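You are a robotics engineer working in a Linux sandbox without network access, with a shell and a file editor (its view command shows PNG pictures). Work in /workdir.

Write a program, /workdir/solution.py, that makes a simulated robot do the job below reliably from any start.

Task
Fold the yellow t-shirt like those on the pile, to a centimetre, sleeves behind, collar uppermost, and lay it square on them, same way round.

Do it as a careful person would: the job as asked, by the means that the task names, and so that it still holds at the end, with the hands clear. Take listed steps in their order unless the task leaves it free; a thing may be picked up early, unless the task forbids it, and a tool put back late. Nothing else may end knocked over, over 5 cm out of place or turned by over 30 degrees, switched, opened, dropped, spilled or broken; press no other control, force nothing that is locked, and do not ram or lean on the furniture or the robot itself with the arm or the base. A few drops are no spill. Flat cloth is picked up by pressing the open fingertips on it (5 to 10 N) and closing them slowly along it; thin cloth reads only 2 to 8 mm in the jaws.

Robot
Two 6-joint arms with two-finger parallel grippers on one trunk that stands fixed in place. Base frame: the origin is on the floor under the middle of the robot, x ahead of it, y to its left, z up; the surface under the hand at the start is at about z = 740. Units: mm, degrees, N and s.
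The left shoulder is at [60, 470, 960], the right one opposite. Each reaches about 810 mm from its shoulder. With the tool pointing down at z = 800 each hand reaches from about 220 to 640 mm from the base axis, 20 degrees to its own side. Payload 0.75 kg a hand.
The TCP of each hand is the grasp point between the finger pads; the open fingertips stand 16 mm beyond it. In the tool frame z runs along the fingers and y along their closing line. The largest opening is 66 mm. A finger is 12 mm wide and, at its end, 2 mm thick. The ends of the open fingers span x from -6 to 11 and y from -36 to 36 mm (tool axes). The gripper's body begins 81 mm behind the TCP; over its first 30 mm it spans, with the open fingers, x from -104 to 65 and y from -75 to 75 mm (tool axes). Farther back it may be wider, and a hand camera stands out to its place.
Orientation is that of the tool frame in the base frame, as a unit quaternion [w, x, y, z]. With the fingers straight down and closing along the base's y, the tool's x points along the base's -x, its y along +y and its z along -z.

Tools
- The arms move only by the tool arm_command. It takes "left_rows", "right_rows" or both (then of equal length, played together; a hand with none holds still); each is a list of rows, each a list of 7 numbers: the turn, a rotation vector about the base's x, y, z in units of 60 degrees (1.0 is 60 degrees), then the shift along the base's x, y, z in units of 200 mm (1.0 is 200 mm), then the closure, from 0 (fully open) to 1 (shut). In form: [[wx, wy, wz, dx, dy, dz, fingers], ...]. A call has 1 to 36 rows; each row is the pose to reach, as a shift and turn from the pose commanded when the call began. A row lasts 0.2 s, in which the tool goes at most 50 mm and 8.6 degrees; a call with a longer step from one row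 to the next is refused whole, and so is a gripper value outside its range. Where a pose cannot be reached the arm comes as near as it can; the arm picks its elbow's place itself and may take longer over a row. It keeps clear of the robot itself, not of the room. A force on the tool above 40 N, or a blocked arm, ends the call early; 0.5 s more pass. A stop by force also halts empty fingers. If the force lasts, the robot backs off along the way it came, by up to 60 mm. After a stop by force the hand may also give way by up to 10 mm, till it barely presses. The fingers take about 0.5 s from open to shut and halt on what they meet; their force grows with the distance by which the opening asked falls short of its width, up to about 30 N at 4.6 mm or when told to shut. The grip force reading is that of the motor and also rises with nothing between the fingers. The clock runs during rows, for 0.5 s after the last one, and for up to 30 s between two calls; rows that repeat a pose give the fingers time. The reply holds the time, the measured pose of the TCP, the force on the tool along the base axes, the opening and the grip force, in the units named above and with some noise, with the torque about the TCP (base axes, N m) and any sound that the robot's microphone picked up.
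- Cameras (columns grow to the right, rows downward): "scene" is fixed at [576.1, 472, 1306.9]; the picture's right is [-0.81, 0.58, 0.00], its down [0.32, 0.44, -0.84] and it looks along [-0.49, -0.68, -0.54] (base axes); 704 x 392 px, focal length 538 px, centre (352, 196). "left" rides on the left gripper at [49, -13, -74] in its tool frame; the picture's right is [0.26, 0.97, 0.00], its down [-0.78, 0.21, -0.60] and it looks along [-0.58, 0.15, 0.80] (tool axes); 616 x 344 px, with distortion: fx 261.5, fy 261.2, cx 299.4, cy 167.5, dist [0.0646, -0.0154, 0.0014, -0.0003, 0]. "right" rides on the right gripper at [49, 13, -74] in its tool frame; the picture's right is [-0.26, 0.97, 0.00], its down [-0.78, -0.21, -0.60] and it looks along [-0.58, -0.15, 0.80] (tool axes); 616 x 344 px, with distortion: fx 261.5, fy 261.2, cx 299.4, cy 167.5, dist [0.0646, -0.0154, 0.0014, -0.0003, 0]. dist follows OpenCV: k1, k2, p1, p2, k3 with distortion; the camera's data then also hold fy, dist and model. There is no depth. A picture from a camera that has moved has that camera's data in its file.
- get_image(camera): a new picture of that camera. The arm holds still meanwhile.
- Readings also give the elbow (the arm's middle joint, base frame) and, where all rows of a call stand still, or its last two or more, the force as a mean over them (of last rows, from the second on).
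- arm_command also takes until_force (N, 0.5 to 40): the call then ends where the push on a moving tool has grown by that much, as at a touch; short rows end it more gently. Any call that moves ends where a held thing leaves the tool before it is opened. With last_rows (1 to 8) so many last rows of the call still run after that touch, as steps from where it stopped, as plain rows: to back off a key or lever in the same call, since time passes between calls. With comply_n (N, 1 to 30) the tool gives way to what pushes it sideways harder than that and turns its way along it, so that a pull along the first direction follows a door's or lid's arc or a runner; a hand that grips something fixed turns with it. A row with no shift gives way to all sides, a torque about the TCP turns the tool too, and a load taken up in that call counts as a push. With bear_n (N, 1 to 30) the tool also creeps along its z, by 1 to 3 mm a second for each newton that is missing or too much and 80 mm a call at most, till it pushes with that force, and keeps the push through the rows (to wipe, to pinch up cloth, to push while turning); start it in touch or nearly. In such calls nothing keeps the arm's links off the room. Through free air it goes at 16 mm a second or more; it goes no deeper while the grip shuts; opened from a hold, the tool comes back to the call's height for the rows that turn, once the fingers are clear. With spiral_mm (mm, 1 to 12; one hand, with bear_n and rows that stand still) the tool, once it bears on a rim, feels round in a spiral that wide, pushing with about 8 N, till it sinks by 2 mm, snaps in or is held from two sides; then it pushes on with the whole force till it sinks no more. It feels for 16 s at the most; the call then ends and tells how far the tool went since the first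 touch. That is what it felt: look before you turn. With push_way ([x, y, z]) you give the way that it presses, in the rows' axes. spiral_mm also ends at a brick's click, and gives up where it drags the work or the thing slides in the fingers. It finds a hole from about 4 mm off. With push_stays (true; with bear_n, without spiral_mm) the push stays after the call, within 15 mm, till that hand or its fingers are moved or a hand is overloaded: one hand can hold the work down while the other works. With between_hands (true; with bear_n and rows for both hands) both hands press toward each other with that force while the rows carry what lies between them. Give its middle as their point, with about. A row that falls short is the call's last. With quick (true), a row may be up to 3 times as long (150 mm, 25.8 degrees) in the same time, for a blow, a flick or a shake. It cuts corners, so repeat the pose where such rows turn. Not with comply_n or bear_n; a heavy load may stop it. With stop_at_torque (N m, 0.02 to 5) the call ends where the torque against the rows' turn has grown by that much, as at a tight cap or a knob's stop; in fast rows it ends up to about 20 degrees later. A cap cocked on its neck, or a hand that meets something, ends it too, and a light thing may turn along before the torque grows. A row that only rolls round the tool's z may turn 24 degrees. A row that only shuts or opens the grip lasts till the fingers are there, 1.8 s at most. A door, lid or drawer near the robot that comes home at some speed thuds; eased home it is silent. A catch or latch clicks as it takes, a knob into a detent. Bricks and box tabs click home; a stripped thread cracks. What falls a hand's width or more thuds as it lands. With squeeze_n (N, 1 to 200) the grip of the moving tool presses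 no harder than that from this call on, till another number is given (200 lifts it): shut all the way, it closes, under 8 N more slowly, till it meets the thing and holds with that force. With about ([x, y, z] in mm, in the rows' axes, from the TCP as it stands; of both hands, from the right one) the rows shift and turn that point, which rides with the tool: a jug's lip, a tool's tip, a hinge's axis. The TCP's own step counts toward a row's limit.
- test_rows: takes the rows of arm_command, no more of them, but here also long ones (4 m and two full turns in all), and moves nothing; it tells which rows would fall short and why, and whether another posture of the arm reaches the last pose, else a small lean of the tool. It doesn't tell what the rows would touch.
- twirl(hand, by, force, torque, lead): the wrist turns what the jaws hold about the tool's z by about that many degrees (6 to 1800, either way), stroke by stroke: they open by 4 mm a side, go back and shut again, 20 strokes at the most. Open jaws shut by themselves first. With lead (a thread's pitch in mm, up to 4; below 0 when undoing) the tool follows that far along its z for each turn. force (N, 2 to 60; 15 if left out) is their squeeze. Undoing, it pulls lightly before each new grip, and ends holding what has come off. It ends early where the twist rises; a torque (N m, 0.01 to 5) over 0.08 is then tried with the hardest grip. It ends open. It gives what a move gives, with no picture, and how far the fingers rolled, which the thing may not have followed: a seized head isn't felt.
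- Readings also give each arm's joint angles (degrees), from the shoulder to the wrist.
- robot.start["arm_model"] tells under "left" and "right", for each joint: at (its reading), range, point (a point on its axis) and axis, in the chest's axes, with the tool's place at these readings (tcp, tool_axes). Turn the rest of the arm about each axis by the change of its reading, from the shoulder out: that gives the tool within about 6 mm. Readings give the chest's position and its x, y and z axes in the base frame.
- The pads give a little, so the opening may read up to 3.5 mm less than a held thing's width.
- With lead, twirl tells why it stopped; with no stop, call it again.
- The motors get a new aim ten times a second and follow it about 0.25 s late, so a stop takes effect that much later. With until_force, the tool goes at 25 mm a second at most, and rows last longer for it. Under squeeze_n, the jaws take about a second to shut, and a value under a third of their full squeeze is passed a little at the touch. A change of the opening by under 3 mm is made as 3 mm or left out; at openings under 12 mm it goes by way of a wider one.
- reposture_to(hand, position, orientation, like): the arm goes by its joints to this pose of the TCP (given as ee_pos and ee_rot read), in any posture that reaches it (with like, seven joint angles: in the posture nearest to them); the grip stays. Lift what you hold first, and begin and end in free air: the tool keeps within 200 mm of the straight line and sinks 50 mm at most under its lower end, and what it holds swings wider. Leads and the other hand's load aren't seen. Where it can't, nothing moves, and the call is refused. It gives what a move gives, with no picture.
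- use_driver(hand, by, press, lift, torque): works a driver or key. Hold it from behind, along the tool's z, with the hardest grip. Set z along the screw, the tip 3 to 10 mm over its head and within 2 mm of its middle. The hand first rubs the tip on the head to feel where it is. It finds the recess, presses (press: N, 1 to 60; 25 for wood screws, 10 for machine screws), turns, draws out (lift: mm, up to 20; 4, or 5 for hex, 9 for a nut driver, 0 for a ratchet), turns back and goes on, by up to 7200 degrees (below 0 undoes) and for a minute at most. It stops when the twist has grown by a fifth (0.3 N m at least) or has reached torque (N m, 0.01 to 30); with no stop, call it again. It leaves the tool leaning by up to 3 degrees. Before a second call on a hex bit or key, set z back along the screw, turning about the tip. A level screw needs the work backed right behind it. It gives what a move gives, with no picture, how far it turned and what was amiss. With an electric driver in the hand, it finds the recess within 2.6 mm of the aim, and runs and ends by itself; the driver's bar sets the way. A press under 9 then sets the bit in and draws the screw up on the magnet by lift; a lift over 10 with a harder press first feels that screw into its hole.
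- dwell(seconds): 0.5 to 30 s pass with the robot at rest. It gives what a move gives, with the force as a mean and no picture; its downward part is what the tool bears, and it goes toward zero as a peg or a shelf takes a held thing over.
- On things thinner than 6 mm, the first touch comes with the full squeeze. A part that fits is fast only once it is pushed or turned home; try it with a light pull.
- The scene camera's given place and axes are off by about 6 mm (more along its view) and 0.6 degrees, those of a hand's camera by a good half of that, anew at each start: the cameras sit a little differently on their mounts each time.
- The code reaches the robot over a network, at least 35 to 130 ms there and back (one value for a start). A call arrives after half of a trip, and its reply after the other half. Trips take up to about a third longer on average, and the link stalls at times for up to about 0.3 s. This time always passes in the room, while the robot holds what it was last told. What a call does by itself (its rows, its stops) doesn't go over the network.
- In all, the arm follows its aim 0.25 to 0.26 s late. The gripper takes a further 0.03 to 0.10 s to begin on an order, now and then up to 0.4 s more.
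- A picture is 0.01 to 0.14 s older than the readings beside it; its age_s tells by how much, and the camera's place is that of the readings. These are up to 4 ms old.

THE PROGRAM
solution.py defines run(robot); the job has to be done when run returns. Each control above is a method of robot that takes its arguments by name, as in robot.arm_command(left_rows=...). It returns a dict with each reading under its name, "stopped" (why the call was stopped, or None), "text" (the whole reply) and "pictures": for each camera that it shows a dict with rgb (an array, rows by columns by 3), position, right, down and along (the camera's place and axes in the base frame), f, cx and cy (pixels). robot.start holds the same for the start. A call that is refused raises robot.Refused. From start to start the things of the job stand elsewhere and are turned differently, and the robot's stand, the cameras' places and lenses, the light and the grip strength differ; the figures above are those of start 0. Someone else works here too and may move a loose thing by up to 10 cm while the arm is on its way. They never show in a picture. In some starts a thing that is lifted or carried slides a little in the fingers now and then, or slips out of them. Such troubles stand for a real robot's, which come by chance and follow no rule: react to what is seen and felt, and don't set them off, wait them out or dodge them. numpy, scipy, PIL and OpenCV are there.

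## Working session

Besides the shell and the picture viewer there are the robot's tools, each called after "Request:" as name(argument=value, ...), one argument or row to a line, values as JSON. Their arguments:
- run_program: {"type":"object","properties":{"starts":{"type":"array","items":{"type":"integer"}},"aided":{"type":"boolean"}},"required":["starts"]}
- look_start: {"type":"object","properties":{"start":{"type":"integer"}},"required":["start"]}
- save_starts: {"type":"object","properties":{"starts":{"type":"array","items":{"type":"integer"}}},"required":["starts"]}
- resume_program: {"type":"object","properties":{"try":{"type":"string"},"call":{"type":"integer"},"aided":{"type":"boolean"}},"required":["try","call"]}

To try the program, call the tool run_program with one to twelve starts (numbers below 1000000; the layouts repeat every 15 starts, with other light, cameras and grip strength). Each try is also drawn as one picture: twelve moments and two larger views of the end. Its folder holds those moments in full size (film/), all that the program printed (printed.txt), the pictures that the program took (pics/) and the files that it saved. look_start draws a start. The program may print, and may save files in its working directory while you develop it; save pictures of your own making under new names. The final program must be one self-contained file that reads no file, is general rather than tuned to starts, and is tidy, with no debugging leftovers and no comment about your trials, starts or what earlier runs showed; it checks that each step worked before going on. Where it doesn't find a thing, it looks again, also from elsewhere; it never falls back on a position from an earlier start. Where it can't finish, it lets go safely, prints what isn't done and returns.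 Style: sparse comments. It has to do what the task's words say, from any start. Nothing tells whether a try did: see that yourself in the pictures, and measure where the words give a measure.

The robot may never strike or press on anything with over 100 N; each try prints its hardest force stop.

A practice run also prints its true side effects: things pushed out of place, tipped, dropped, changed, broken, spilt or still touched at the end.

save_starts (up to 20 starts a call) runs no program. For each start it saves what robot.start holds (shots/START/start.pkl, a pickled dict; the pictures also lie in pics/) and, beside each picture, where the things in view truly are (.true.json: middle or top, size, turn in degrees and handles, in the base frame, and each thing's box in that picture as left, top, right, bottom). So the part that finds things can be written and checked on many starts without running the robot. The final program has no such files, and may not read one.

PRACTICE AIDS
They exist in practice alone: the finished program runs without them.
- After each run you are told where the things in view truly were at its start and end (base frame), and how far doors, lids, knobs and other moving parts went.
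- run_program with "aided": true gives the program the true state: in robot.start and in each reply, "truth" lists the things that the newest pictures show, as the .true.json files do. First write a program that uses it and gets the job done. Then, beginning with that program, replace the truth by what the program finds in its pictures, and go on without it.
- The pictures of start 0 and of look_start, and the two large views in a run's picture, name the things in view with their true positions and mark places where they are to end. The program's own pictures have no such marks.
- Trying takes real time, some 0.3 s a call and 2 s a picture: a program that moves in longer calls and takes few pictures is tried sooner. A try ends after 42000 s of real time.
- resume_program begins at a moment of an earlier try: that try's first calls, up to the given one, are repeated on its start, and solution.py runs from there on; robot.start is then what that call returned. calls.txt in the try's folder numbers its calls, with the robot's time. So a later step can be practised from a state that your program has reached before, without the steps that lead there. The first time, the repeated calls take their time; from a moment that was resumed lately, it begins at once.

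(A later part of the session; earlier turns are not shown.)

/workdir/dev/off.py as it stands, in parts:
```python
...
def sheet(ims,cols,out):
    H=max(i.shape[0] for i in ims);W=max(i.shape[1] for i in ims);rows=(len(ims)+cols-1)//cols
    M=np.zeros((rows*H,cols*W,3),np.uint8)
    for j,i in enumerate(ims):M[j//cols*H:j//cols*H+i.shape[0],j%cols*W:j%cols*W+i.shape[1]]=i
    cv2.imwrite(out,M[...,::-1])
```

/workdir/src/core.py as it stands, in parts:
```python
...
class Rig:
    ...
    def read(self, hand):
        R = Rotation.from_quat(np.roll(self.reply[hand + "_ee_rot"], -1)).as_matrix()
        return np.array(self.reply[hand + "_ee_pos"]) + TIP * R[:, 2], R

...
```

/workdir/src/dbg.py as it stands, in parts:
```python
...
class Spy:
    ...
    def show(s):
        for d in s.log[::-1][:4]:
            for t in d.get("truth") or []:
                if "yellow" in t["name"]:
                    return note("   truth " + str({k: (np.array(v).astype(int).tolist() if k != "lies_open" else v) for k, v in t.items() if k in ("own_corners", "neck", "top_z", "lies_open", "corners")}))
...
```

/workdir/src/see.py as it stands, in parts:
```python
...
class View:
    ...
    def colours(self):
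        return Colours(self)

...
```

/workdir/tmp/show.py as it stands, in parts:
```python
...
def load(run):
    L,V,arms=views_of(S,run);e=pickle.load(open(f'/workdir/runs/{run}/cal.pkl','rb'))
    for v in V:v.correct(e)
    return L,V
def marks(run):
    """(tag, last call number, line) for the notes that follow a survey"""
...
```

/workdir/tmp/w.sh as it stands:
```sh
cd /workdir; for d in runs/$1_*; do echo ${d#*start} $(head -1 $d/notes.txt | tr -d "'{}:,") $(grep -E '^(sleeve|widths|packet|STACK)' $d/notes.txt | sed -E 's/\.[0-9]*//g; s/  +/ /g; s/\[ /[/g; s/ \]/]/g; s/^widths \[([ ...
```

Request:
run_program(
  starts=[174,175,176,177,178,179,180,181,182,183,184,185],
  aided=true,
)

```text
start 174: the program ran to its end; ended at 395 s after 197 calls; force stops 0; side effects: none; picture: runs/035_start174/film.png
truly, at the start (base frame, mm): small yellow t-shirt middle [350.0, 28.0, 763.0], its own corners (two of the hem, then the upper outer ends) [[259.0, 19.0, 742.0], [322.0, -48.0, 755.0], [395.0, -65.0, 751.0], [327.0, 133.0, 741.0]], the middle of its top edge [453.0, -17.0, 754.0], 24% lying open; folded small t-shirt middle [341.0, -170.0, 791.0], turned -106.0 degrees; folded small t-shirt middle [341.0, -166.0, 770.0], turned -105.0 degrees; folded small t-shirt middle [334.0, -170.0, 750.0], turned -107.0 degrees
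truly, at the end (base frame, mm): small yellow t-shirt middle [337.0, -178.0, 813.0], its own corners (two of the hem, then the upper outer ends) [[424.0, -137.0, 805.0], [378.0, -263.0, 806.0], [372.0, -156.0, 805.0], [368.0, -219.0, 820.0]], the middle of its top edge [438.0, -205.0, 802.0], 30% lying open; folded small t-shirt middle [346.0, -172.0, 791.0], turned -104.0 degrees; folded small t-shirt middle [346.0, -179.0, 770.0], turned -104.0 degrees; folded small t-shirt middle [346.0, -182.0, 750.0], turned -104.0 degrees
fold_half: the right hand caught no cloth
The shirt on the pile measures 196 by 176 mm; it is 8 mm off the pile's middle and turned by 1 degrees.

start 175: the program ran to its end; ended at 362 s after 190 calls; force stops 0; side effects: none; picture: runs/035_start175/film.png
truly, at the start (base frame, mm): small yellow t-shirt middle [425.0, -96.0, 763.0], its own corners (two of the hem, then the upper outer ends) [[334.0, -102.0, 742.0], [394.0, -171.0, 755.0], [466.0, -192.0, 751.0], [406.0, 9.0, 741.0]], the middle of its top edge [525.0, -146.0, 754.0], 24% lying open; folded small t-shirt middle [504.0, -377.0, 791.0], turned -88.0 degrees; folded small t-shirt middle [505.0, -371.0, 770.0], turned -87.0 degrees; folded small t-shirt middle [500.0, -379.0, 750.0], turned -90.0 degrees
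truly, at the end (base frame, mm): small yellow t-shirt middle [495.0, -381.0, 815.0], its own corners (two of the hem, then the upper outer ends) [[547.0, -357.0, 814.0], [557.0, -411.0, 807.0], [480.0, -421.0, 810.0], [545.0, -405.0, 825.0]], the middle of its top edge [600.0, -374.0, 803.0], 30% lying open; folded small t-shirt middle [505.0, -377.0, 791.0], turned -84.0 degrees; folded small t-shirt middle [506.0, -372.0, 770.0], turned -83.0 degrees; folded small t-shirt middle [502.0, -371.0, 750.0], turned -84.0 degrees
The shirt on the pile measures 199 by 174 mm; it is 2 mm off the pile's middle and turned by 0 degrees.

start 176: the program ran to its end; ended at 366 s after 189 calls; force stops 1, the hardest at 46 N; side effects: none; picture: runs/035_start176/film.png
truly, at the start (base frame, mm): small yellow t-shirt middle [390.0, 34.0, 763.0], its own corners (two of the hem, then the upper outer ends) [[299.0, 42.0, 742.0], [348.0, -35.0, 755.0], [416.0, -67.0, 751.0], [387.0, 141.0, 741.0]], the middle of its top edge [482.0, -31.0, 754.0], 24% lying open; folded small t-shirt middle [472.0, -287.0, 791.0], turned -59.0 degrees; folded small t-shirt middle [468.0, -286.0, 770.0], turned -58.0 degrees; folded small t-shirt middle [467.0, -292.0, 750.0], turned -61.0 degrees
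truly, at the end (base frame, mm): small yellow t-shirt middle [463.0, -281.0, 813.0], its own corners (two of the hem, then the upper outer ends) [[518.0, -228.0, 810.0], [543.0, -276.0, 810.0], [472.0, -314.0, 806.0], [519.0, -299.0, 823.0]], the middle of its top edge [547.0, -220.0, 803.0], 30% lying open; folded small t-shirt middle [471.0, -276.0, 791.0], turned -60.0 degrees; folded small t-shirt middle [473.0, -276.0, 770.0], turned -61.0 degrees; folded small t-shirt middle [471.0, -277.0, 750.0], turned -61.0 degrees
pinch: the force on the tool passed its limit at 46 N; closing with less pressure
The shirt on the pile measures 193 by 174 mm; it is 3 mm off the pile's middle and turned by 1 degrees.

start 177: the program ran to its end; ended at 363 s after 186 calls; force stops 0; side effects: none; picture: runs/035_start177/film.png
truly, at the start (base frame, mm): small yellow t-shirt middle [314.0, -13.0, 763.0], its own corners (two of the hem, then the upper outer ends) [[234.0, -56.0, 742.0], [318.0, -94.0, 755.0], [392.0, -82.0, 751.0], [252.0, 75.0, 741.0]], the middle of its top edge [426.0, -15.0, 754.0], 24% lying open; folded small t-shirt middle [366.0, -243.0, 791.0], turned -87.0 degrees; folded small t-shirt middle [367.0, -236.0, 770.0], turned -86.0 degrees; folded small t-shirt middle [362.0, -244.0, 750.0], turned -89.0 degrees
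truly, at the end (base frame, mm): small yellow t-shirt middle [360.0, -254.0, 814.0], its own corners (two of the hem, then the upper outer ends) [[440.0, -215.0, 809.0], [424.0, -255.0, 807.0], [366.0, -249.0, 806.0], [414.0, -294.0, 826.0]], the middle of its top edge [456.0, -230.0, 802.0], 27% lying open; folded small t-shirt middle [360.0, -249.0, 791.0], turned -83.0 degrees; folded small t-shirt middle [362.0, -246.0, 770.0], turned -83.0 degrees; folded small t-shirt middle [358.0, -247.0, 750.0], turned -84.0 degrees
The shirt on the pile measures 191 by 158 mm; it is 6 mm off the pile's middle and turned by 2 degrees.
Not done: it isn't within a centimetre of the others' size

start 178: the program ran to its end; ended at 354 s after 181 calls; force stops 0; side effects: none; picture: runs/035_start178/film.png
truly, at the start (base frame, mm): small yellow t-shirt middle [367.0, -86.0, 763.0], its own corners (two of the hem, then the upper outer ends) [[276.0, -89.0, 742.0], [334.0, -160.0, 755.0], [406.0, -183.0, 751.0], [352.0, 20.0, 741.0]], the middle of its top edge [467.0, -139.0, 754.0], 24% lying open; folded small t-shirt middle [457.0, -324.0, 791.0], turned -121.0 degrees; folded small t-shirt middle [455.0, -320.0, 770.0], turned -120.0 degrees; folded small t-shirt middle [446.0, -320.0, 750.0], turned -123.0 degrees
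truly, at the end (base frame, mm): small yellow t-shirt middle [452.0, -323.0, 814.0], its own corners (two of the hem, then the upper outer ends) [[541.0, -303.0, 807.0], [496.0, -366.0, 809.0], [452.0, -341.0, 806.0], [472.0, -367.0, 824.0]], the middle of its top edge [546.0, -366.0, 803.0], 30% lying open; folded small t-shirt middle [464.0, -326.0, 791.0], turned -112.0 degrees; folded small t-shirt middle [461.0, -327.0, 770.0], turned -110.0 degrees; folded small t-shirt middle [457.0, -325.0, 750.0], turned -113.0 degrees
The shirt on the pile measures 198 by 168 mm; it is 2 mm off the pile's middle and turned by 2 degrees.
Not done: it isn't within a centimetre of the others' size

start 179: the program ran to its end; ended at 328 s after 167 calls; force stops 0; side effects: none; picture: runs/035_start179/film.png
truly, at the start (base frame, mm): small yellow t-shirt middle [343.0, -44.0, 763.0], its own corners (two of the hem, then the upper outer ends) [[254.0, -27.0, 742.0], [295.0, -109.0, 755.0], [359.0, -147.0, 751.0], [352.0, 63.0, 741.0]], the middle of its top edge [428.0, -118.0, 754.0], 24% lying open; folded small t-shirt middle [353.0, -411.0, 791.0], turned -90.0 degrees; folded small t-shirt middle [354.0, -406.0, 770.0], turned -89.0 degrees; folded small t-shirt middle [349.0, -412.0, 750.0], turned -92.0 degrees
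truly, at the end (base frame, mm): small yellow t-shirt middle [347.0, -413.0, 814.0], its own corners (two of the hem, then the upper outer ends) [[406.0, -363.0, 806.0], [395.0, -432.0, 808.0], [345.0, -433.0, 807.0], [406.0, -424.0, 822.0]], the middle of its top edge [453.0, -414.0, 798.0], 29% lying open; folded small t-shirt middle [349.0, -420.0, 791.0], turned -91.0 degrees; folded small t-shirt middle [351.0, -415.0, 770.0], turned -90.0 degrees; folded small t-shirt middle [347.0, -416.0, 750.0], turned -92.0 degrees
The shirt on the pile measures 196 by 176 mm; it is 10 mm off the pile's middle and turned by 4 degrees.

start 180: the program ran to its end; ended at 279 s after 143 calls; force stops 0; side effects: none; picture: runs/035_start180/film.png
truly, at the start (base frame, mm): small yellow t-shirt middle [336.0, 7.0, 763.0], its own corners (two of the hem, then the upper outer ends) [[245.0, 19.0, 742.0], [291.0, -60.0, 755.0], [357.0, -94.0, 751.0], [338.0, 114.0, 741.0]], the middle of its top edge [425.0, -61.0, 754.0], 24% lying open; folded small t-shirt middle [333.0, -369.0, 791.0], turned -93.0 degrees; folded small t-shirt middle [334.0, -365.0, 770.0], turned -92.0 degrees; folded small t-shirt middle [328.0, -370.0, 750.0], turned -94.0 degrees
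truly, at the end (base frame, mm): small yellow t-shirt middle [335.0, -361.0, 813.0], its own corners (two of the hem, then the upper outer ends) [[416.0, -308.0, 807.0], [401.0, -446.0, 809.0], [366.0, -353.0, 807.0], [373.0, -383.0, 819.0]], the middle of its top edge [434.0, -366.0, 803.0], 31% lying open; folded small t-shirt middle [343.0, -363.0, 791.0], turned -93.0 degrees; folded small t-shirt middle [345.0, -359.0, 770.0], turned -92.0 degrees; folded small t-shirt middle [340.0, -359.0, 750.0], turned -94.0 degrees
The shirt on the pile measures 193 by 198 mm; it is 3 mm off the pile's middle and turned by 1 degrees.
Not done: it isn't within a centimetre of the others' size

start 181: the program ran to its end; ended at 355 s after 175 calls; force stops 0; side effects: none; picture: runs/035_start181/film.png
truly, at the start (base frame, mm): small yellow t-shirt middle [391.0, 152.0, 763.0], its own corners (two of the hem, then the upper outer ends) [[305.0, 124.0, 742.0], [381.0, 72.0, 755.0], [456.0, 70.0, 751.0], [347.0, 249.0, 741.0]], the middle of its top edge [501.0, 129.0, 754.0], 24% lying open; folded small t-shirt middle [544.0, -160.0, 791.0], turned -78.0 degrees; folded small t-shirt middle [544.0, -152.0, 770.0], turned -77.0 degrees; folded small t-shirt middle [540.0, -159.0, 750.0], turned -80.0 degrees
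truly, at the end (base frame, mm): small yellow t-shirt middle [543.0, -175.0, 814.0], its own corners (two of the hem, then the upper outer ends) [[607.0, -128.0, 811.0], [601.0, -186.0, 806.0], [552.0, -166.0, 805.0], [594.0, -205.0, 820.0]], the middle of its top edge [647.0, -160.0, 803.0], 29% lying open; folded small t-shirt middle [550.0, -162.0, 791.0], turned -74.0 degrees; folded small t-shirt middle [550.0, -161.0, 770.0], turned -73.0 degrees; folded small t-shirt middle [544.0, -166.0, 750.0], turned -76.0 degrees
The shirt on the pile measures 192 by 170 mm; it is 10 mm off the pile's middle and turned by 1 degrees.

start 182: the program ran to its end; ended at 349 s after 175 calls; force stops 0; side effects: none; picture: runs/035_start182/film.png
truly, at the start (base frame, mm): small yellow t-shirt middle [317.0, 79.0, 763.0], its own corners (two of the hem, then the upper outer ends) [[234.0, 42.0, 742.0], [315.0, -1.0, 755.0], [390.0, 4.0, 751.0], [263.0, 172.0, 741.0]], the middle of its top edge [429.0, 68.0, 754.0], 24% lying open; folded small t-shirt middle [425.0, -164.0, 791.0], turned -88.0 degrees; folded small t-shirt middle [426.0, -157.0, 770.0], turned -87.0 degrees; folded small t-shirt middle [421.0, -165.0, 750.0], turned -90.0 degrees; shallow washing basket middle [670.0, 545.0, 767.0], turned -84.0 degrees
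truly, at the end (base frame, mm): small yellow t-shirt middle [421.0, -167.0, 813.0], its own corners (two of the hem, then the upper outer ends) [[462.0, -100.0, 808.0], [472.0, -197.0, 810.0], [460.0, -249.0, 805.0], [488.0, -178.0, 812.0]], the middle of its top edge [531.0, -144.0, 795.0], 32% lying open; folded small t-shirt middle [425.0, -165.0, 791.0], turned -82.0 degrees; folded small t-shirt middle [425.0, -162.0, 770.0], turned -81.0 degrees; folded small t-shirt middle [421.0, -165.0, 750.0], turned -84.0 degrees
The shirt on the pile measures 203 by 183 mm; it is 4 mm off the pile's middle and turned by 1 degrees.

start 183: the program ran to its end; ended at 369 s after 186 calls; force stops 0; side effects: none; picture: runs/035_start183/film.png
truly, at the start (base frame, mm): small yellow t-shirt middle [419.0, 7.0, 763.0], its own corners (two of the hem, then the upper outer ends) [[330.0, 26.0, 742.0], [369.0, -57.0, 755.0], [433.0, -96.0, 751.0], [430.0, 114.0, 741.0]], the middle of its top edge [503.0, -68.0, 754.0], 24% lying open; folded small t-shirt middle [420.0, -316.0, 791.0], turned -106.0 degrees; folded small t-shirt middle [419.0, -312.0, 770.0], turned -105.0 degrees; folded small t-shirt middle [412.0, -317.0, 750.0], turned -107.0 degrees
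truly, at the end (base frame, mm): small yellow t-shirt middle [398.0, -319.0, 814.0], its own corners (two of the hem, then the upper outer ends) [[466.0, -313.0, 807.0], [440.0, -341.0, 806.0], [423.0, -268.0, 811.0], [465.0, -340.0, 816.0]], the middle of its top edge [501.0, -363.0, 802.0], 28% lying open; folded small t-shirt middle [409.0, -313.0, 791.0], turned -98.0 degrees; folded small t-shirt middle [413.0, -314.0, 770.0], turned -96.0 degrees; folded small t-shirt middle [409.0, -312.0, 750.0], turned -98.0 degrees
The shirt on the pile measures 196 by 157 mm; it is 8 mm off the pile's middle and turned by 2 degrees.
Not done: it isn't within a centimetre of the others' size

start 184: the program ran to its end; ended at 331 s after 167 calls; force stops 0; side effects: none; picture: runs/035_start184/film.png
truly, at the start (base frame, mm): small yellow t-shirt middle [433.0, -40.0, 763.0], its own corners (two of the hem, then the upper outer ends) [[350.0, -76.0, 742.0], [430.0, -120.0, 755.0], [505.0, -115.0, 751.0], [379.0, 53.0, 741.0]], the middle of its top edge [545.0, -51.0, 754.0], 24% lying open; folded small t-shirt middle [380.0, -417.0, 791.0], turned -84.0 degrees; folded small t-shirt middle [381.0, -408.0, 770.0], turned -83.0 degrees; folded small t-shirt middle [376.0, -415.0, 750.0], turned -86.0 degrees
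truly, at the end (base frame, mm): small yellow t-shirt middle [382.0, -434.0, 814.0], its own corners (two of the hem, then the upper outer ends) [[431.0, -380.0, 810.0], [449.0, -461.0, 807.0], [392.0, -440.0, 806.0], [431.0, -479.0, 826.0]], the middle of its top edge [490.0, -442.0, 803.0], 30% lying open; folded small t-shirt middle [391.0, -423.0, 791.0], turned -84.0 degrees; folded small t-shirt middle [392.0, -415.0, 770.0], turned -83.0 degrees; folded small t-shirt middle [389.0, -416.0, 750.0], turned -84.0 degrees
The shirt on the pile measures 198 by 171 mm; it is 6 mm off the pile's middle and turned by 1 degrees.

start 185: the program ran to its end; ended at 389 s after 192 calls; force stops 1, the hardest at 40 N; side effects: none; picture: runs/035_start185/film.png
truly, at the start (base frame, mm): small yellow t-shirt middle [381.0, -5.0, 763.0], its own corners (two of the hem, then the upper outer ends) [[290.0, -11.0, 742.0], [351.0, -79.0, 755.0], [423.0, -100.0, 751.0], [361.0, 101.0, 741.0]], the middle of its top edge [482.0, -53.0, 754.0], 24% lying open; folded small t-shirt middle [326.0, -330.0, 791.0], turned -77.0 degrees; folded small t-shirt middle [325.0, -321.0, 770.0], turned -76.0 degrees; folded small t-shirt middle [321.0, -329.0, 750.0], turned -79.0 degrees; shallow washing basket middle [670.0, 445.0, 767.0], turned -84.0 degrees
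truly, at the end (base frame, mm): small yellow t-shirt middle [314.0, -325.0, 814.0], its own corners (two of the hem, then the upper outer ends) [[377.0, -276.0, 807.0], [380.0, -358.0, 812.0], [287.0, -324.0, 807.0], [373.0, -340.0, 820.0]], the middle of its top edge [424.0, -322.0, 803.0], 31% lying open; folded small t-shirt middle [329.0, -324.0, 791.0], turned -84.0 degrees; folded small t-shirt middle [329.0, -317.0, 770.0], turned -82.0 degrees; folded small t-shirt middle [328.0, -316.0, 750.0], turned -83.0 degrees
pinch: the force on the tool passed its limit at 40 N; closing with less pressure
The shirt on the pile measures 202 by 177 mm; it is 2 mm off the pile's middle and turned by 1 degrees.
```

```bash
cd /workdir; sh tmp/w.sh 035; python tmp/sp.py 035 | tr -d ',' | sed 's/sep \[[^]]*\]//'; python tmp/show.py 6 1.45 widths-1,packet0,STACK $(cd runs; ls -d 035_*)
```

```text
174 s [129 179 25] -22 (73 79 79 81 82 83) s [121 184 22] -40 (69 79 79 81 82 83|73 72 74 76 77 79) P190x174 P189x175 S196x176
175 s [125 187 11] -32 (72 67 73 79 81 83) s [124 184 22] -25 (80 76 77 79 83 83|73 69 77 76 79 82) (72 68 68 62 58 56|81 81 79 77 75 73) P195x164 P192x164 S199x174
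176 s [123 184 19] -29 (76 74 71 76 80 117) s [124 182 27] -25 (70 74 71 74 81 116|83 83 82 87 93 95) (78 79 81 82 79 70|77 78 76 81 87 89) (78 79 76 77 75 68|77 81 79 82 76 75) P194x169 P194x168 S193x174
177 s [125 181 19] -25 (77 81 78 77 80 81) s [128 181 20] -35 (67 73 74 77 78 81|72 76 75 74 88 94) (75 76 75 74 74 73|69 73 77 75 66 60) P189x154 P190x154 S191x158
178 s [124 182 16] -25 (75 76 75 77 80 80) s [114 175 23] -22 (75 76 75 79 80 80|80 79 76 76 111 126) (71 74 76 81 87 89|84 82 78 74 69 60) P194x170 P193x170 S198x168
179 s [120 177 14] -20 (80 72 74 77 76 80) s [131 177 26] -20 (86 78 78 80 80 81|72 74 76 76 111 125) (86 78 80 82 83 88|74 75 75 73 66 58) P191x162 P192x163 S196x176
180 s [123 181 12] -24 (78 73 71 76 77 78) s [124 172 17] -10 (78 73 71 76 77 78|71 76 76 82 86 91) P192x187 P190x186 S193x198
181 s [120 175 12] -16 (81 81 78 80 85 87) s [120 180 28] -35 (76 77 76 80 83 83|73 72 67 67 86 97) (82 78 74 71 71 67|70 70 74 67 64 60) P189x160 P190x158 S192x170
182 s [124 183 15] -27 (82 77 71 77 79 80) s [123 173 10] -16 (80 75 71 77 79 80|79 79 80 86 102 133) (78 75 75 83 84 86|81 79 80 82 79 70) P203x170 P204x171 S203x183
183 s [114 169 11] -9 (80 79 80 85 87 88) s [135 183 35] -39 (82 83 82 85 87 88|67 66 65 68 84 103) (89 86 83 83 84 84|61 66 63 61 58 50) P194x155 P196x155 S196x157
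184 s [118 182 19] -25 (80 79 76 76 91 125) s [119 177 24] -29 (76 79 76 76 91 124|67 68 74 74 79 80) (79 79 77 72 69 64|63 67 75 79 86 90) P194x161 P190x161 S198x171
185 s [122 179 11] -22 (84 77 77 82 85 85) s [134 184 23] -35 (86 83 81 84 87 87|64 70 74 75 88 96) (83 79 74 77 82 81|70 76 77 74 71 66) P193x169 P195x169 S202x177
035 174 [169 174 179 177 173] [168 174 176 180 182]  o [6.7 7.4] true (159 180) (158 171) ang 7
035 175 [166 164 161 168 160] [164 167 188 171 176]  o [6.3 6.4] true (163 150) (157 170) ang 25
035 176 [171 170 169 165 165] [174 183 169 171 174]  o [5.8 7.5] true (173 146) (169 174) ang 23
035 177 [163 160 154 148 146] [167 161 152 152 156]  o [4.6 5.8] true (162 131) (168 164) ang 17
035 178 [169 166 168 171 177] [167 163 162 169 176]  o [7.3 8.0] true (161 155) (160 182) ang 20
035 179 [166 164 163 164 155] [188 177 162 171 178]  o [7.7 2.2] true (160 137) (159 179) ang 19
035 180 [176 180 188 192 193] [191 199 206 194 200]  o [2.7 7.2] true (166 136) (166 209) ang 12
035 181 [150 158 159 163 158] [171 168 163 180 167]  o [7.3 7.3] true (164 145) (171 167) ang 34
035 182 [167 166 180 175 164] [180 183 172 183 196]  o [7.0 3.5] true (167 157) (171 174) ang 19
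035 183 [154 155 156 157 153] [155 154 152 159 163]  o [2.9 6.6] true (157 136) (153 171) ang 17
035 184 [163 166 161 164 151] [165 173 176 181 161]  o [5.9 7.1] true (160 144) (157 163) ang 20
035 185 [173 172 171 169 160] [176 175 187 174 173]  o [7.0 8.2] true (170 151) (169 168) ang 13
```

View /workdir/tmp/a.png

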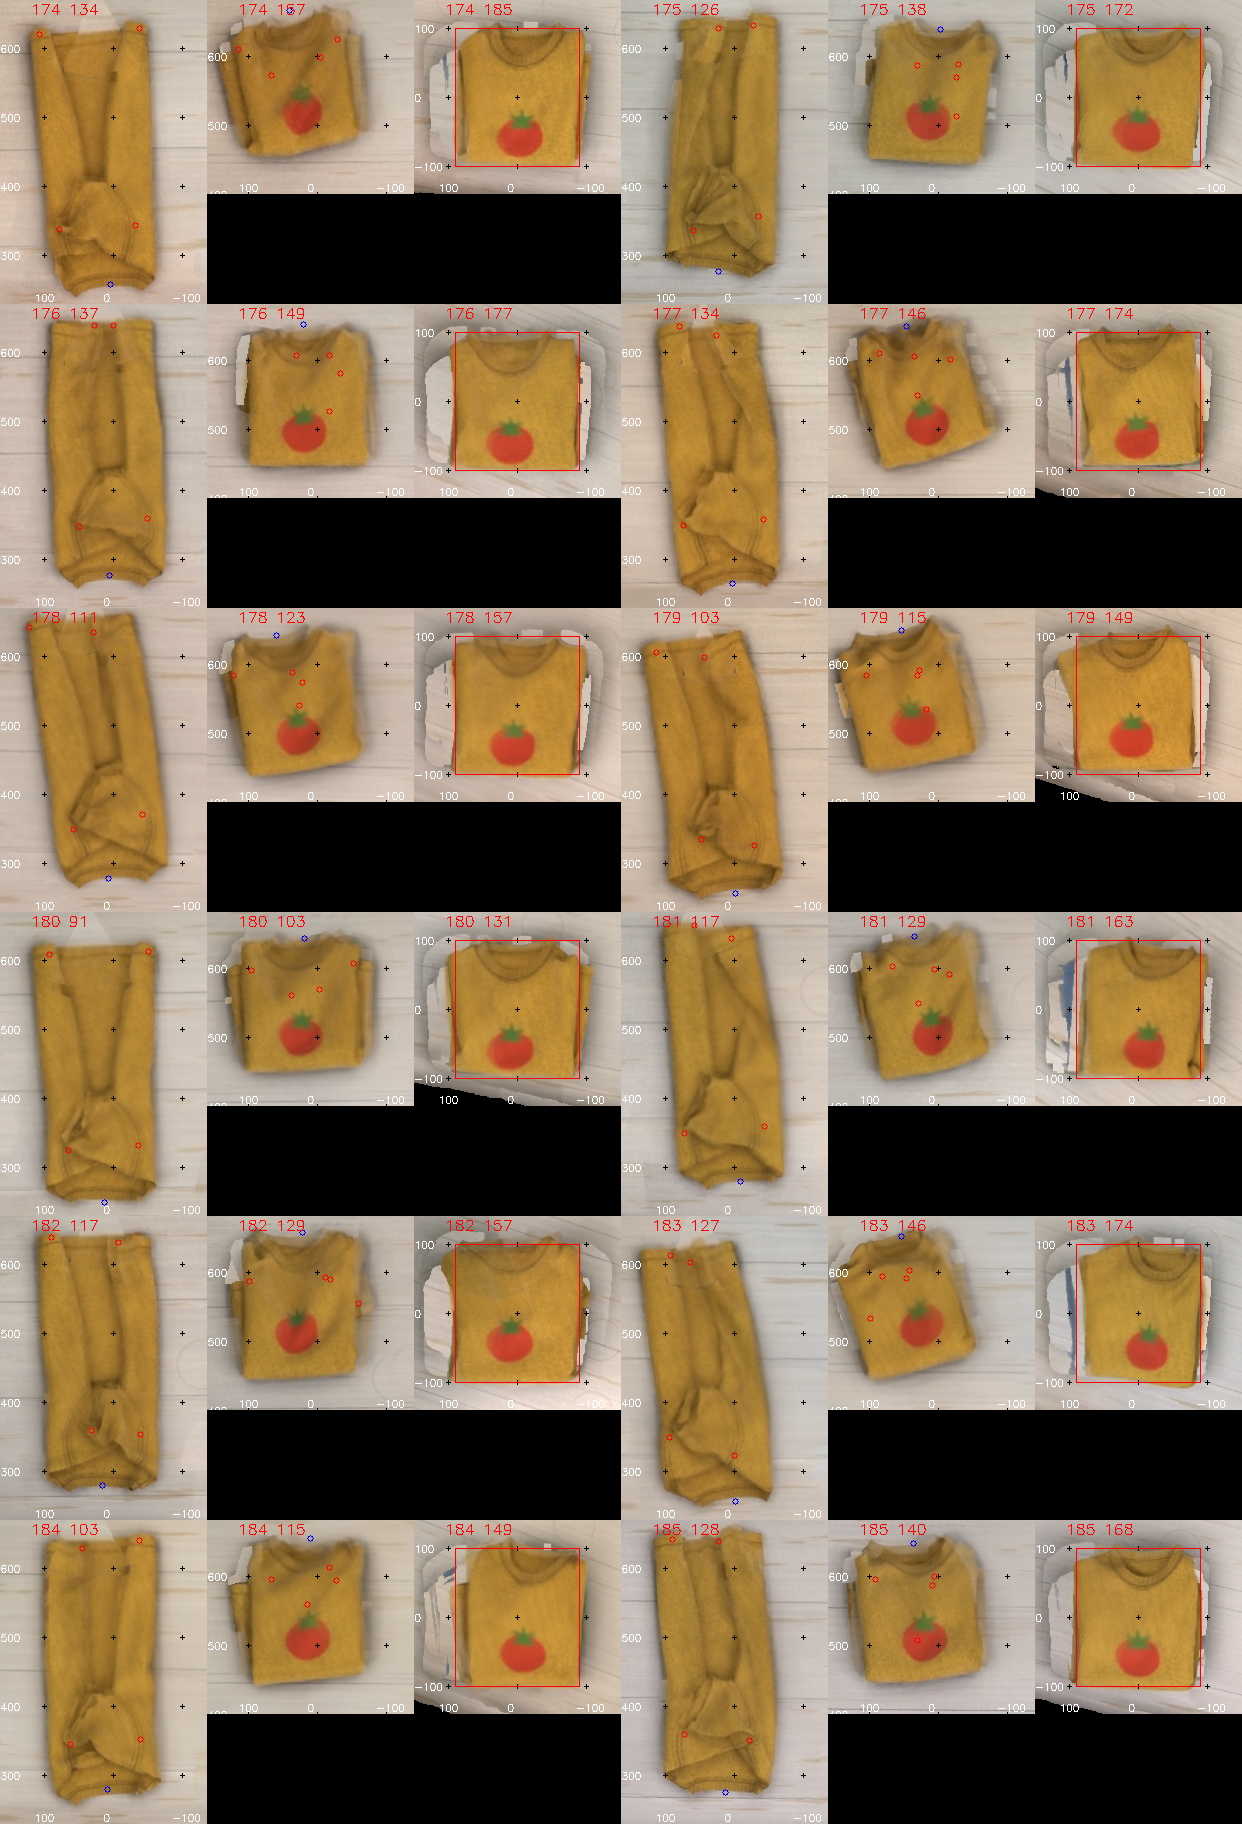

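```bash
cd /workdir; cat > tmp/reg3.py <<'E'
import glob,re,sys,numpy as np
num=lambda l:[float(x) for x in re.findall(r'-?\d+\.?\d*',re.sub(r'float64','',l))]
R=[];names=[]
for d in sorted(sum((glob.glob(f'runs/{r}_*') for r in sys.argv[1:]),[])):
    N=open(d+'/notes.txt').read().split('\n')
    St=[l for l in N if l.startswith('STACK')]
    if not St or d.endswith('130'):continue
    W=[np.array(num(l)).reshape(2,6) for l in N if l.startswith('widths')];P=[l for l in N if l.startswith('packet')][0]
    w=W[-1].sum(0);w0=W[1].sum(0);s=num(St[0]);p=re.search(r'L (\d+) W (\d+)',P).groups();B=num([l for l in N if l.startswith('BOX')][0])
    c=np.array(num([l for l in N if l.startswith('TRUE')][0])[1:9]).reshape(4,2)
    R.append([*w,len(W)-2,float(p[1]),s[3],B[3]-B[2],np.ptp(c[:,1]),s[2],s[4],w0[1:4].mean()]);names.append(d[14:])
R=np.array(R);np.set_printoptions(suppress=True,linewidth=150)
F=dict(top=R[:,0]-153,up=R[:,1:3].mean(1)-153,mid=R[:,3]-155,hem=R[:,4:6].mean(1)-155,over=np.maximum(R[:,4:6].mean(1)-R[:,1:3].mean(1),0),tuck=R[:,6],x=(R[:,12]-420)/100)
for lab,k in(('P',7),('S',8),('box',9),('corn',10),('L',11)):
    print(lab,'mean %.0f sd %.1f'%(R[:,k].mean(),R[:,k].std()))
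    for f in('up','up hem','up mid hem','top up mid hem','up mid over','up mid hem x'):
        X=np.c_[np.ones(len(R)),np.array([F[n] for n in f.split()]).T];b=np.linalg.lstsq(X,R[:,k],rcond=None)[0]
        print('   ',f,b.round(2),'sd %.1f'%np.sqrt(((X@b-R[:,k])**2).sum()/(len(R)-len(b))))
for t in(0,1,2):print(t,(R[:,6]==t).sum(),R[R[:,6]==t][:,:9].mean(0).round(),R[R[:,6]==t][:,:9].std(0).round())
E
python tmp/reg3.py 033 034 035; WIDE=1 python tmp/show.py 5 1.9 flat-1,widths 035_start183 035_start177 035_start175 | head
```

```text
P mean 171 sd 9.3
    up [168.01   1.07] sd 7.4
    up hem [170.09   0.58   0.47] sd 5.5
    up mid hem [169.97   0.49   0.17   0.4 ] sd 5.6
    top up mid hem [169.93  -0.04   0.56   0.14   0.41] sd 5.7
    up mid over [164.31   1.02   0.1    1.09] sd 4.7
    up mid hem x [170.09   0.48   0.18   0.4    0.36] sd 5.7
S mean 179 sd 12.4
    up [175.22   1.33] sd 10.4
    up hem [177.53   0.79   0.52] sd 8.8
    up mid hem [177.39   0.69   0.19   0.44] sd 9.0
    top up mid hem [177.64   0.25   0.26   0.38   0.4 ] sd 9.0
    up mid over [170.6    1.36   0.03   1.33] sd 8.1
    up mid hem x [176.01   0.81   0.08   0.44  -4.29] sd 8.8
box mean 194 sd 12.6
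    up [190.05   1.18] sd 11.2
    up hem [192.15   0.69   0.47] sd 10.1
    up mid hem [191.74   0.39   0.57   0.24] sd 10.1
    top up mid hem [192.23   0.5   -0.46   0.96   0.16] sd 9.9
    up mid over [187.37   0.85   0.38   0.88] sd 9.7
    up mid hem x [190.21   0.52   0.44   0.23  -4.77] sd 10.0
corn mean 181 sd 11.2
    up [178.24   1.06] sd 9.9
    up hem [179.4    0.79   0.26] sd 9.6
    up mid hem [179.32   0.73   0.11   0.21] sd 9.8
    top up mid hem [179.66   0.35   0.13   0.39   0.15] sd 9.8
    up mid over [175.24   1.18  -0.09   0.83] sd 9.4
    up mid hem x [177.6    0.87  -0.03   0.2   -5.34] sd 9.6
L mean 197 sd 4.7
    up [195.36   0.39] sd 4.3
    up hem [195.66   0.32   0.07] sd 4.3
    up mid hem [195.89   0.5   -0.32   0.2 ] sd 4.2
    top up mid hem [196.05   0.16   0.22  -0.19   0.17] sd 4.2
    up mid over [194.06   0.61  -0.21   0.31] sd 4.3
    up mid hem x [196.06   0.48  -0.31   0.2    0.52] sd 4.3
0 8 [159. 159. 158. 161. 165. 168.   0. 181. 191.] [9. 5. 5. 4. 5. 6. 0. 6. 9.]
1 22 [154. 154. 154. 154. 152. 149.   1. 167. 174.] [ 8.  6.  5.  8. 10. 12.  0.  8. 10.]
2 4 [159. 162. 160. 160. 151. 140.   2. 174. 186.] [7. 3. 3. 4. 8. 7. 0. 3. 9.]
```

View /workdir/tmp/a.png

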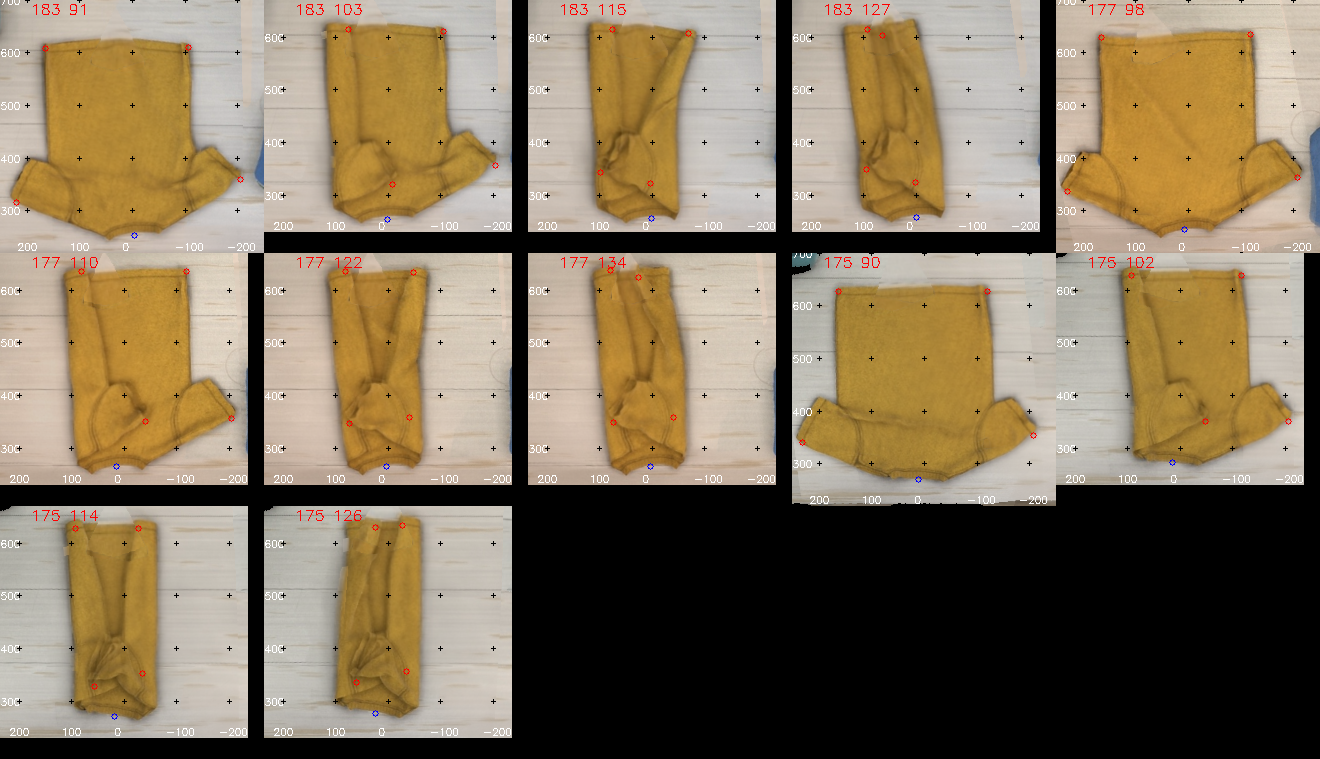

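```bash
cd /workdir; cat > tmp/bump.py <<'E'
exec(open('/workdir/tmp/show.py').read().split("if __name__")[0])
ims=[]
for run in sys.argv[1:]:
    L,V=load(run);t,n,l=[m for m in marks(run) if m[0]=='STACK'][-1]
    for v in [v for v in V if n-3<=v.n<=n+2 and v.camera!='scene']:
        im=v.rgb.copy();c=cv2.findContours(np.uint8(v.colours.clear<.5),cv2.RETR_LIST,cv2.CHAIN_APPROX_NONE)[0];cv2.drawContours(im,c,-1,(255,0,255),1)
        c=cv2.findContours(np.uint8(v.colours.yellow>.6),cv2.RETR_LIST,cv2.CHAIN_APPROX_NONE)[0];cv2.drawContours(im,c,-1,(0,255,0),1)
        ims.append(im[:280,140:480])
sheet(ims,4,'/workdir/tmp/a.png')
E
python tmp/bump.py 035_start175 035_start179 034_start170
```

```text
(no output)
```

View /workdir/tmp/a.png

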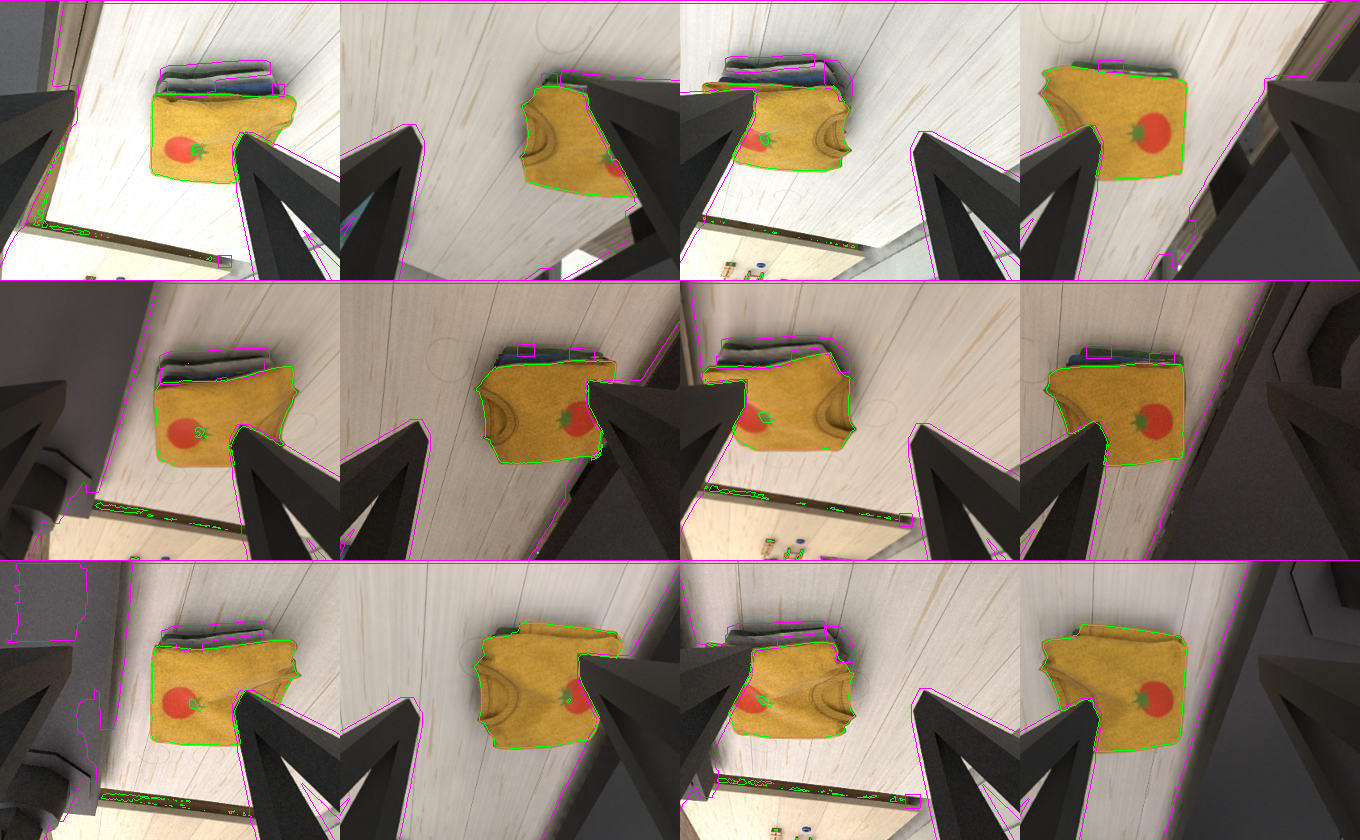

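```bash
cd /workdir; ls; wc -l src/*.py; cat mk.sh; cat src/var.py; cat src/dbg.py
```

```text
dev
mk.sh
old
pics
runs
shots
solution.py
src
start0
tmp
  244 src/core.py
   81 src/dbg.py
  487 src/job.py
  111 src/prim.py
  101 src/push.py
  147 src/see.py
  186 src/shape.py
    6 src/var.py
 1363 total
cd /workdir/src
if [ "$1" = final ]; then cat core.py see.py shape.py prim.py push.py job.py | grep -v '#D$' > ../solution.py
else cat core.py see.py shape.py prim.py push.py job.py dbg.py var.py > ../solution.py; fi

V = dict(resume=None, film=0, dwide=4, pull=10, pz=12, brush=0.5, lag=(8, 5), line=75.5, salong=40, sdeep=20,
         cz=5, flare=91, hemw=86, roll=36, narrow=268, hside=7,
         T=453, xend=610, hwide=0, hrise=100, hz=22, hbrush=0.7, hspeed=35,
         deep=24, w=64, bias=-12, twide=3, more=6, tz=16, tbrush=0.3, tspeed=30)
VARIANTS = {}


import time, pickle, os

def note(*a):
    with open("notes.txt", "a") as f: print(*a, file=f)

class Spy:
    """Development wrapper: logs every call."""
    def __init__(s, robot):
        s.r = robot; s.start = robot.start; s.Refused = robot.Refused
        s.log = [dict(robot.start, tag="start")]; s.n = 0; s.rig = None; s.t0 = time.time()
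    def __getattr__(s, name):
        def call(**kw):
            t = time.time(); rep = getattr(s.r, name)(**kw); s.n += 1
            d = dict(rep, tag=name, args=kw, n=s.n)
            d["pictures"] = {k: dict(p, rgb=cv2.imencode(".jpg", p["rgb"], [1, 96])[1]) for k, p in rep["pictures"].items()}
            s.log.append(d)
            if name == "arm_command":
                hs = [h for h in HANDS if h + "_rows" in kw]; line = ""
                for h in hs:
                    R = Rotation.from_quat(np.roll(rep[h + "_ee_rot"], -1)).as_matrix()
                    tip = np.array(rep[h + "_ee_pos"]) + TIP * R[:, 2]
                    line += " | %s %s F%s o%.1f" % (h[0], np.round(tip).astype(int), np.round(rep[h + "_contact_force"]).astype(int), rep[h + "_opening"])
                note("[%d] t=%.1f r=%.0f rows=%d%s" % (s.n, rep["t"], time.time() - t, len(kw[hs[0] + "_rows"]), line))
                if rep["stopped"]: note("   STOPPED " + rep["stopped"])
                for l in rep["text"].split("\n"):
                    if l and not (l.startswith(("left_", "right_", "chest", "t:")) or "joints allow" in l or "stops so far" in l or l == rep["stopped"]): note("   !! " + l)
            return rep
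        return call
    def show(s):
        for d in s.log[::-1][:4]:
            for t in d.get("truth") or []:
                if "yellow" in t["name"]:
                    return note("   truth " + str({k: (np.array(v).astype(int).tolist() if k != "lies_open" else v) for k, v in t.items() if k in ("own_corners", "neck", "top_z", "lies_open", "corners")}))
    def pile(s):
        T = sorted([t for t in s.log[-1].get("truth") or [] if "folded" in t["name"]], key=lambda t: -t["centre"][2])
        if T: note("   pile", [(*map(int, t["centre"][:2]), int(wrap(t["yaw"] + 90))) for t in T])
    def stack(s, rim):
        T = [t for d in s.log[-4:] for t in d.get("truth") or []]
        P = sorted([t for t in T if "folded" in t["name"]], key=lambda t: -t["centre"][2]); Y = [t for t in T if "yellow" in t["name"]]
        if P and Y:
            F = Frame(P[0]["centre"][:2], P[0]["yaw"] + 90); y = Y[-1]
            f = lambda k: F.local(np.array(y[k])[..., :2]).round().astype(int).tolist()
            note("TRUE slab z", int(P[0]["centre"][2]), "corners", f("corners"), "own", f("own_corners"), "neck", f("neck"), "top", int(y["top_z"]))
            r = F.local(rim); note("BOX u", r[:, 0].min().round(), r[:, 0].max().round(), "w", r[:, 1].min().round(), r[:, 1].max().round(), "slab2", F.local(P[1]["centre"][:2]).round() if len(P) > 1 else "")
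    def save(s):
        pickle.dump(s.log, open("log.pkl", "wb")); pickle.dump(s.rig.errors, open("cal.pkl", "wb"))

def which():
    return int(re.search(r"start(\d+)", os.getcwd()).group(1))

def spy_on(robot):
    global SPY
    SPY = Spy(robot)
    V.update(VARIANTS.get(which(), {})); note(VARIANTS.get(which(), {}))
    return SPY

def film(rig, paths, F):
    for i in range(-1, len(paths["left"]) - 1):
        if i >= 0: rig.follow({h: p[i:i + 1] for h, p in paths.items()}, 28)
        rig.view("scene")
        for t in SPY.log[-1].get("truth") or []:
            if "yellow" in t["name"]:
                note("FILM", [(*F.local(rig.tip(h)[:2]).round(), round(rig.tip(h)[2] - TABLE)) for h in HANDS], F.local(np.array(t["own_corners"])[:, :2]).round().astype(int).tolist(), F.local(t["neck"][:2]).round(), int(t["neck"][2] - TABLE))
        SPY.pile()
    return {h: p[-1:] for h, p in paths.items()}

def resume(job):
    run, steps = V["resume"]; rig = job.rig
    rig.adopt(pickle.load(open(f"/workdir/runs/{run}/cal.pkl", "rb")))
    job.free = np.float32(np.minimum(MAP.xy[..., 0] - 195, 200))
    job.frame = job.place = Frame(*V["frame"]); job.home = job.pile = Frame(*V["pile"])
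    def do():
        job.look_at_pile(job.pile); job.home = job.pile
        if not steps.startswith("look"): job.look_at_shirt(height=6)
        for s in steps.split():
            if s == "look": job.look_at_packet()
            elif s in ("fold_corners", "fold_sleeves", "fold_hem", "fold_half", "stack"): job.retry(getattr(job, s))
            else: getattr(job, s)()
    job.do = do; job.return_pile = lambda: None
```

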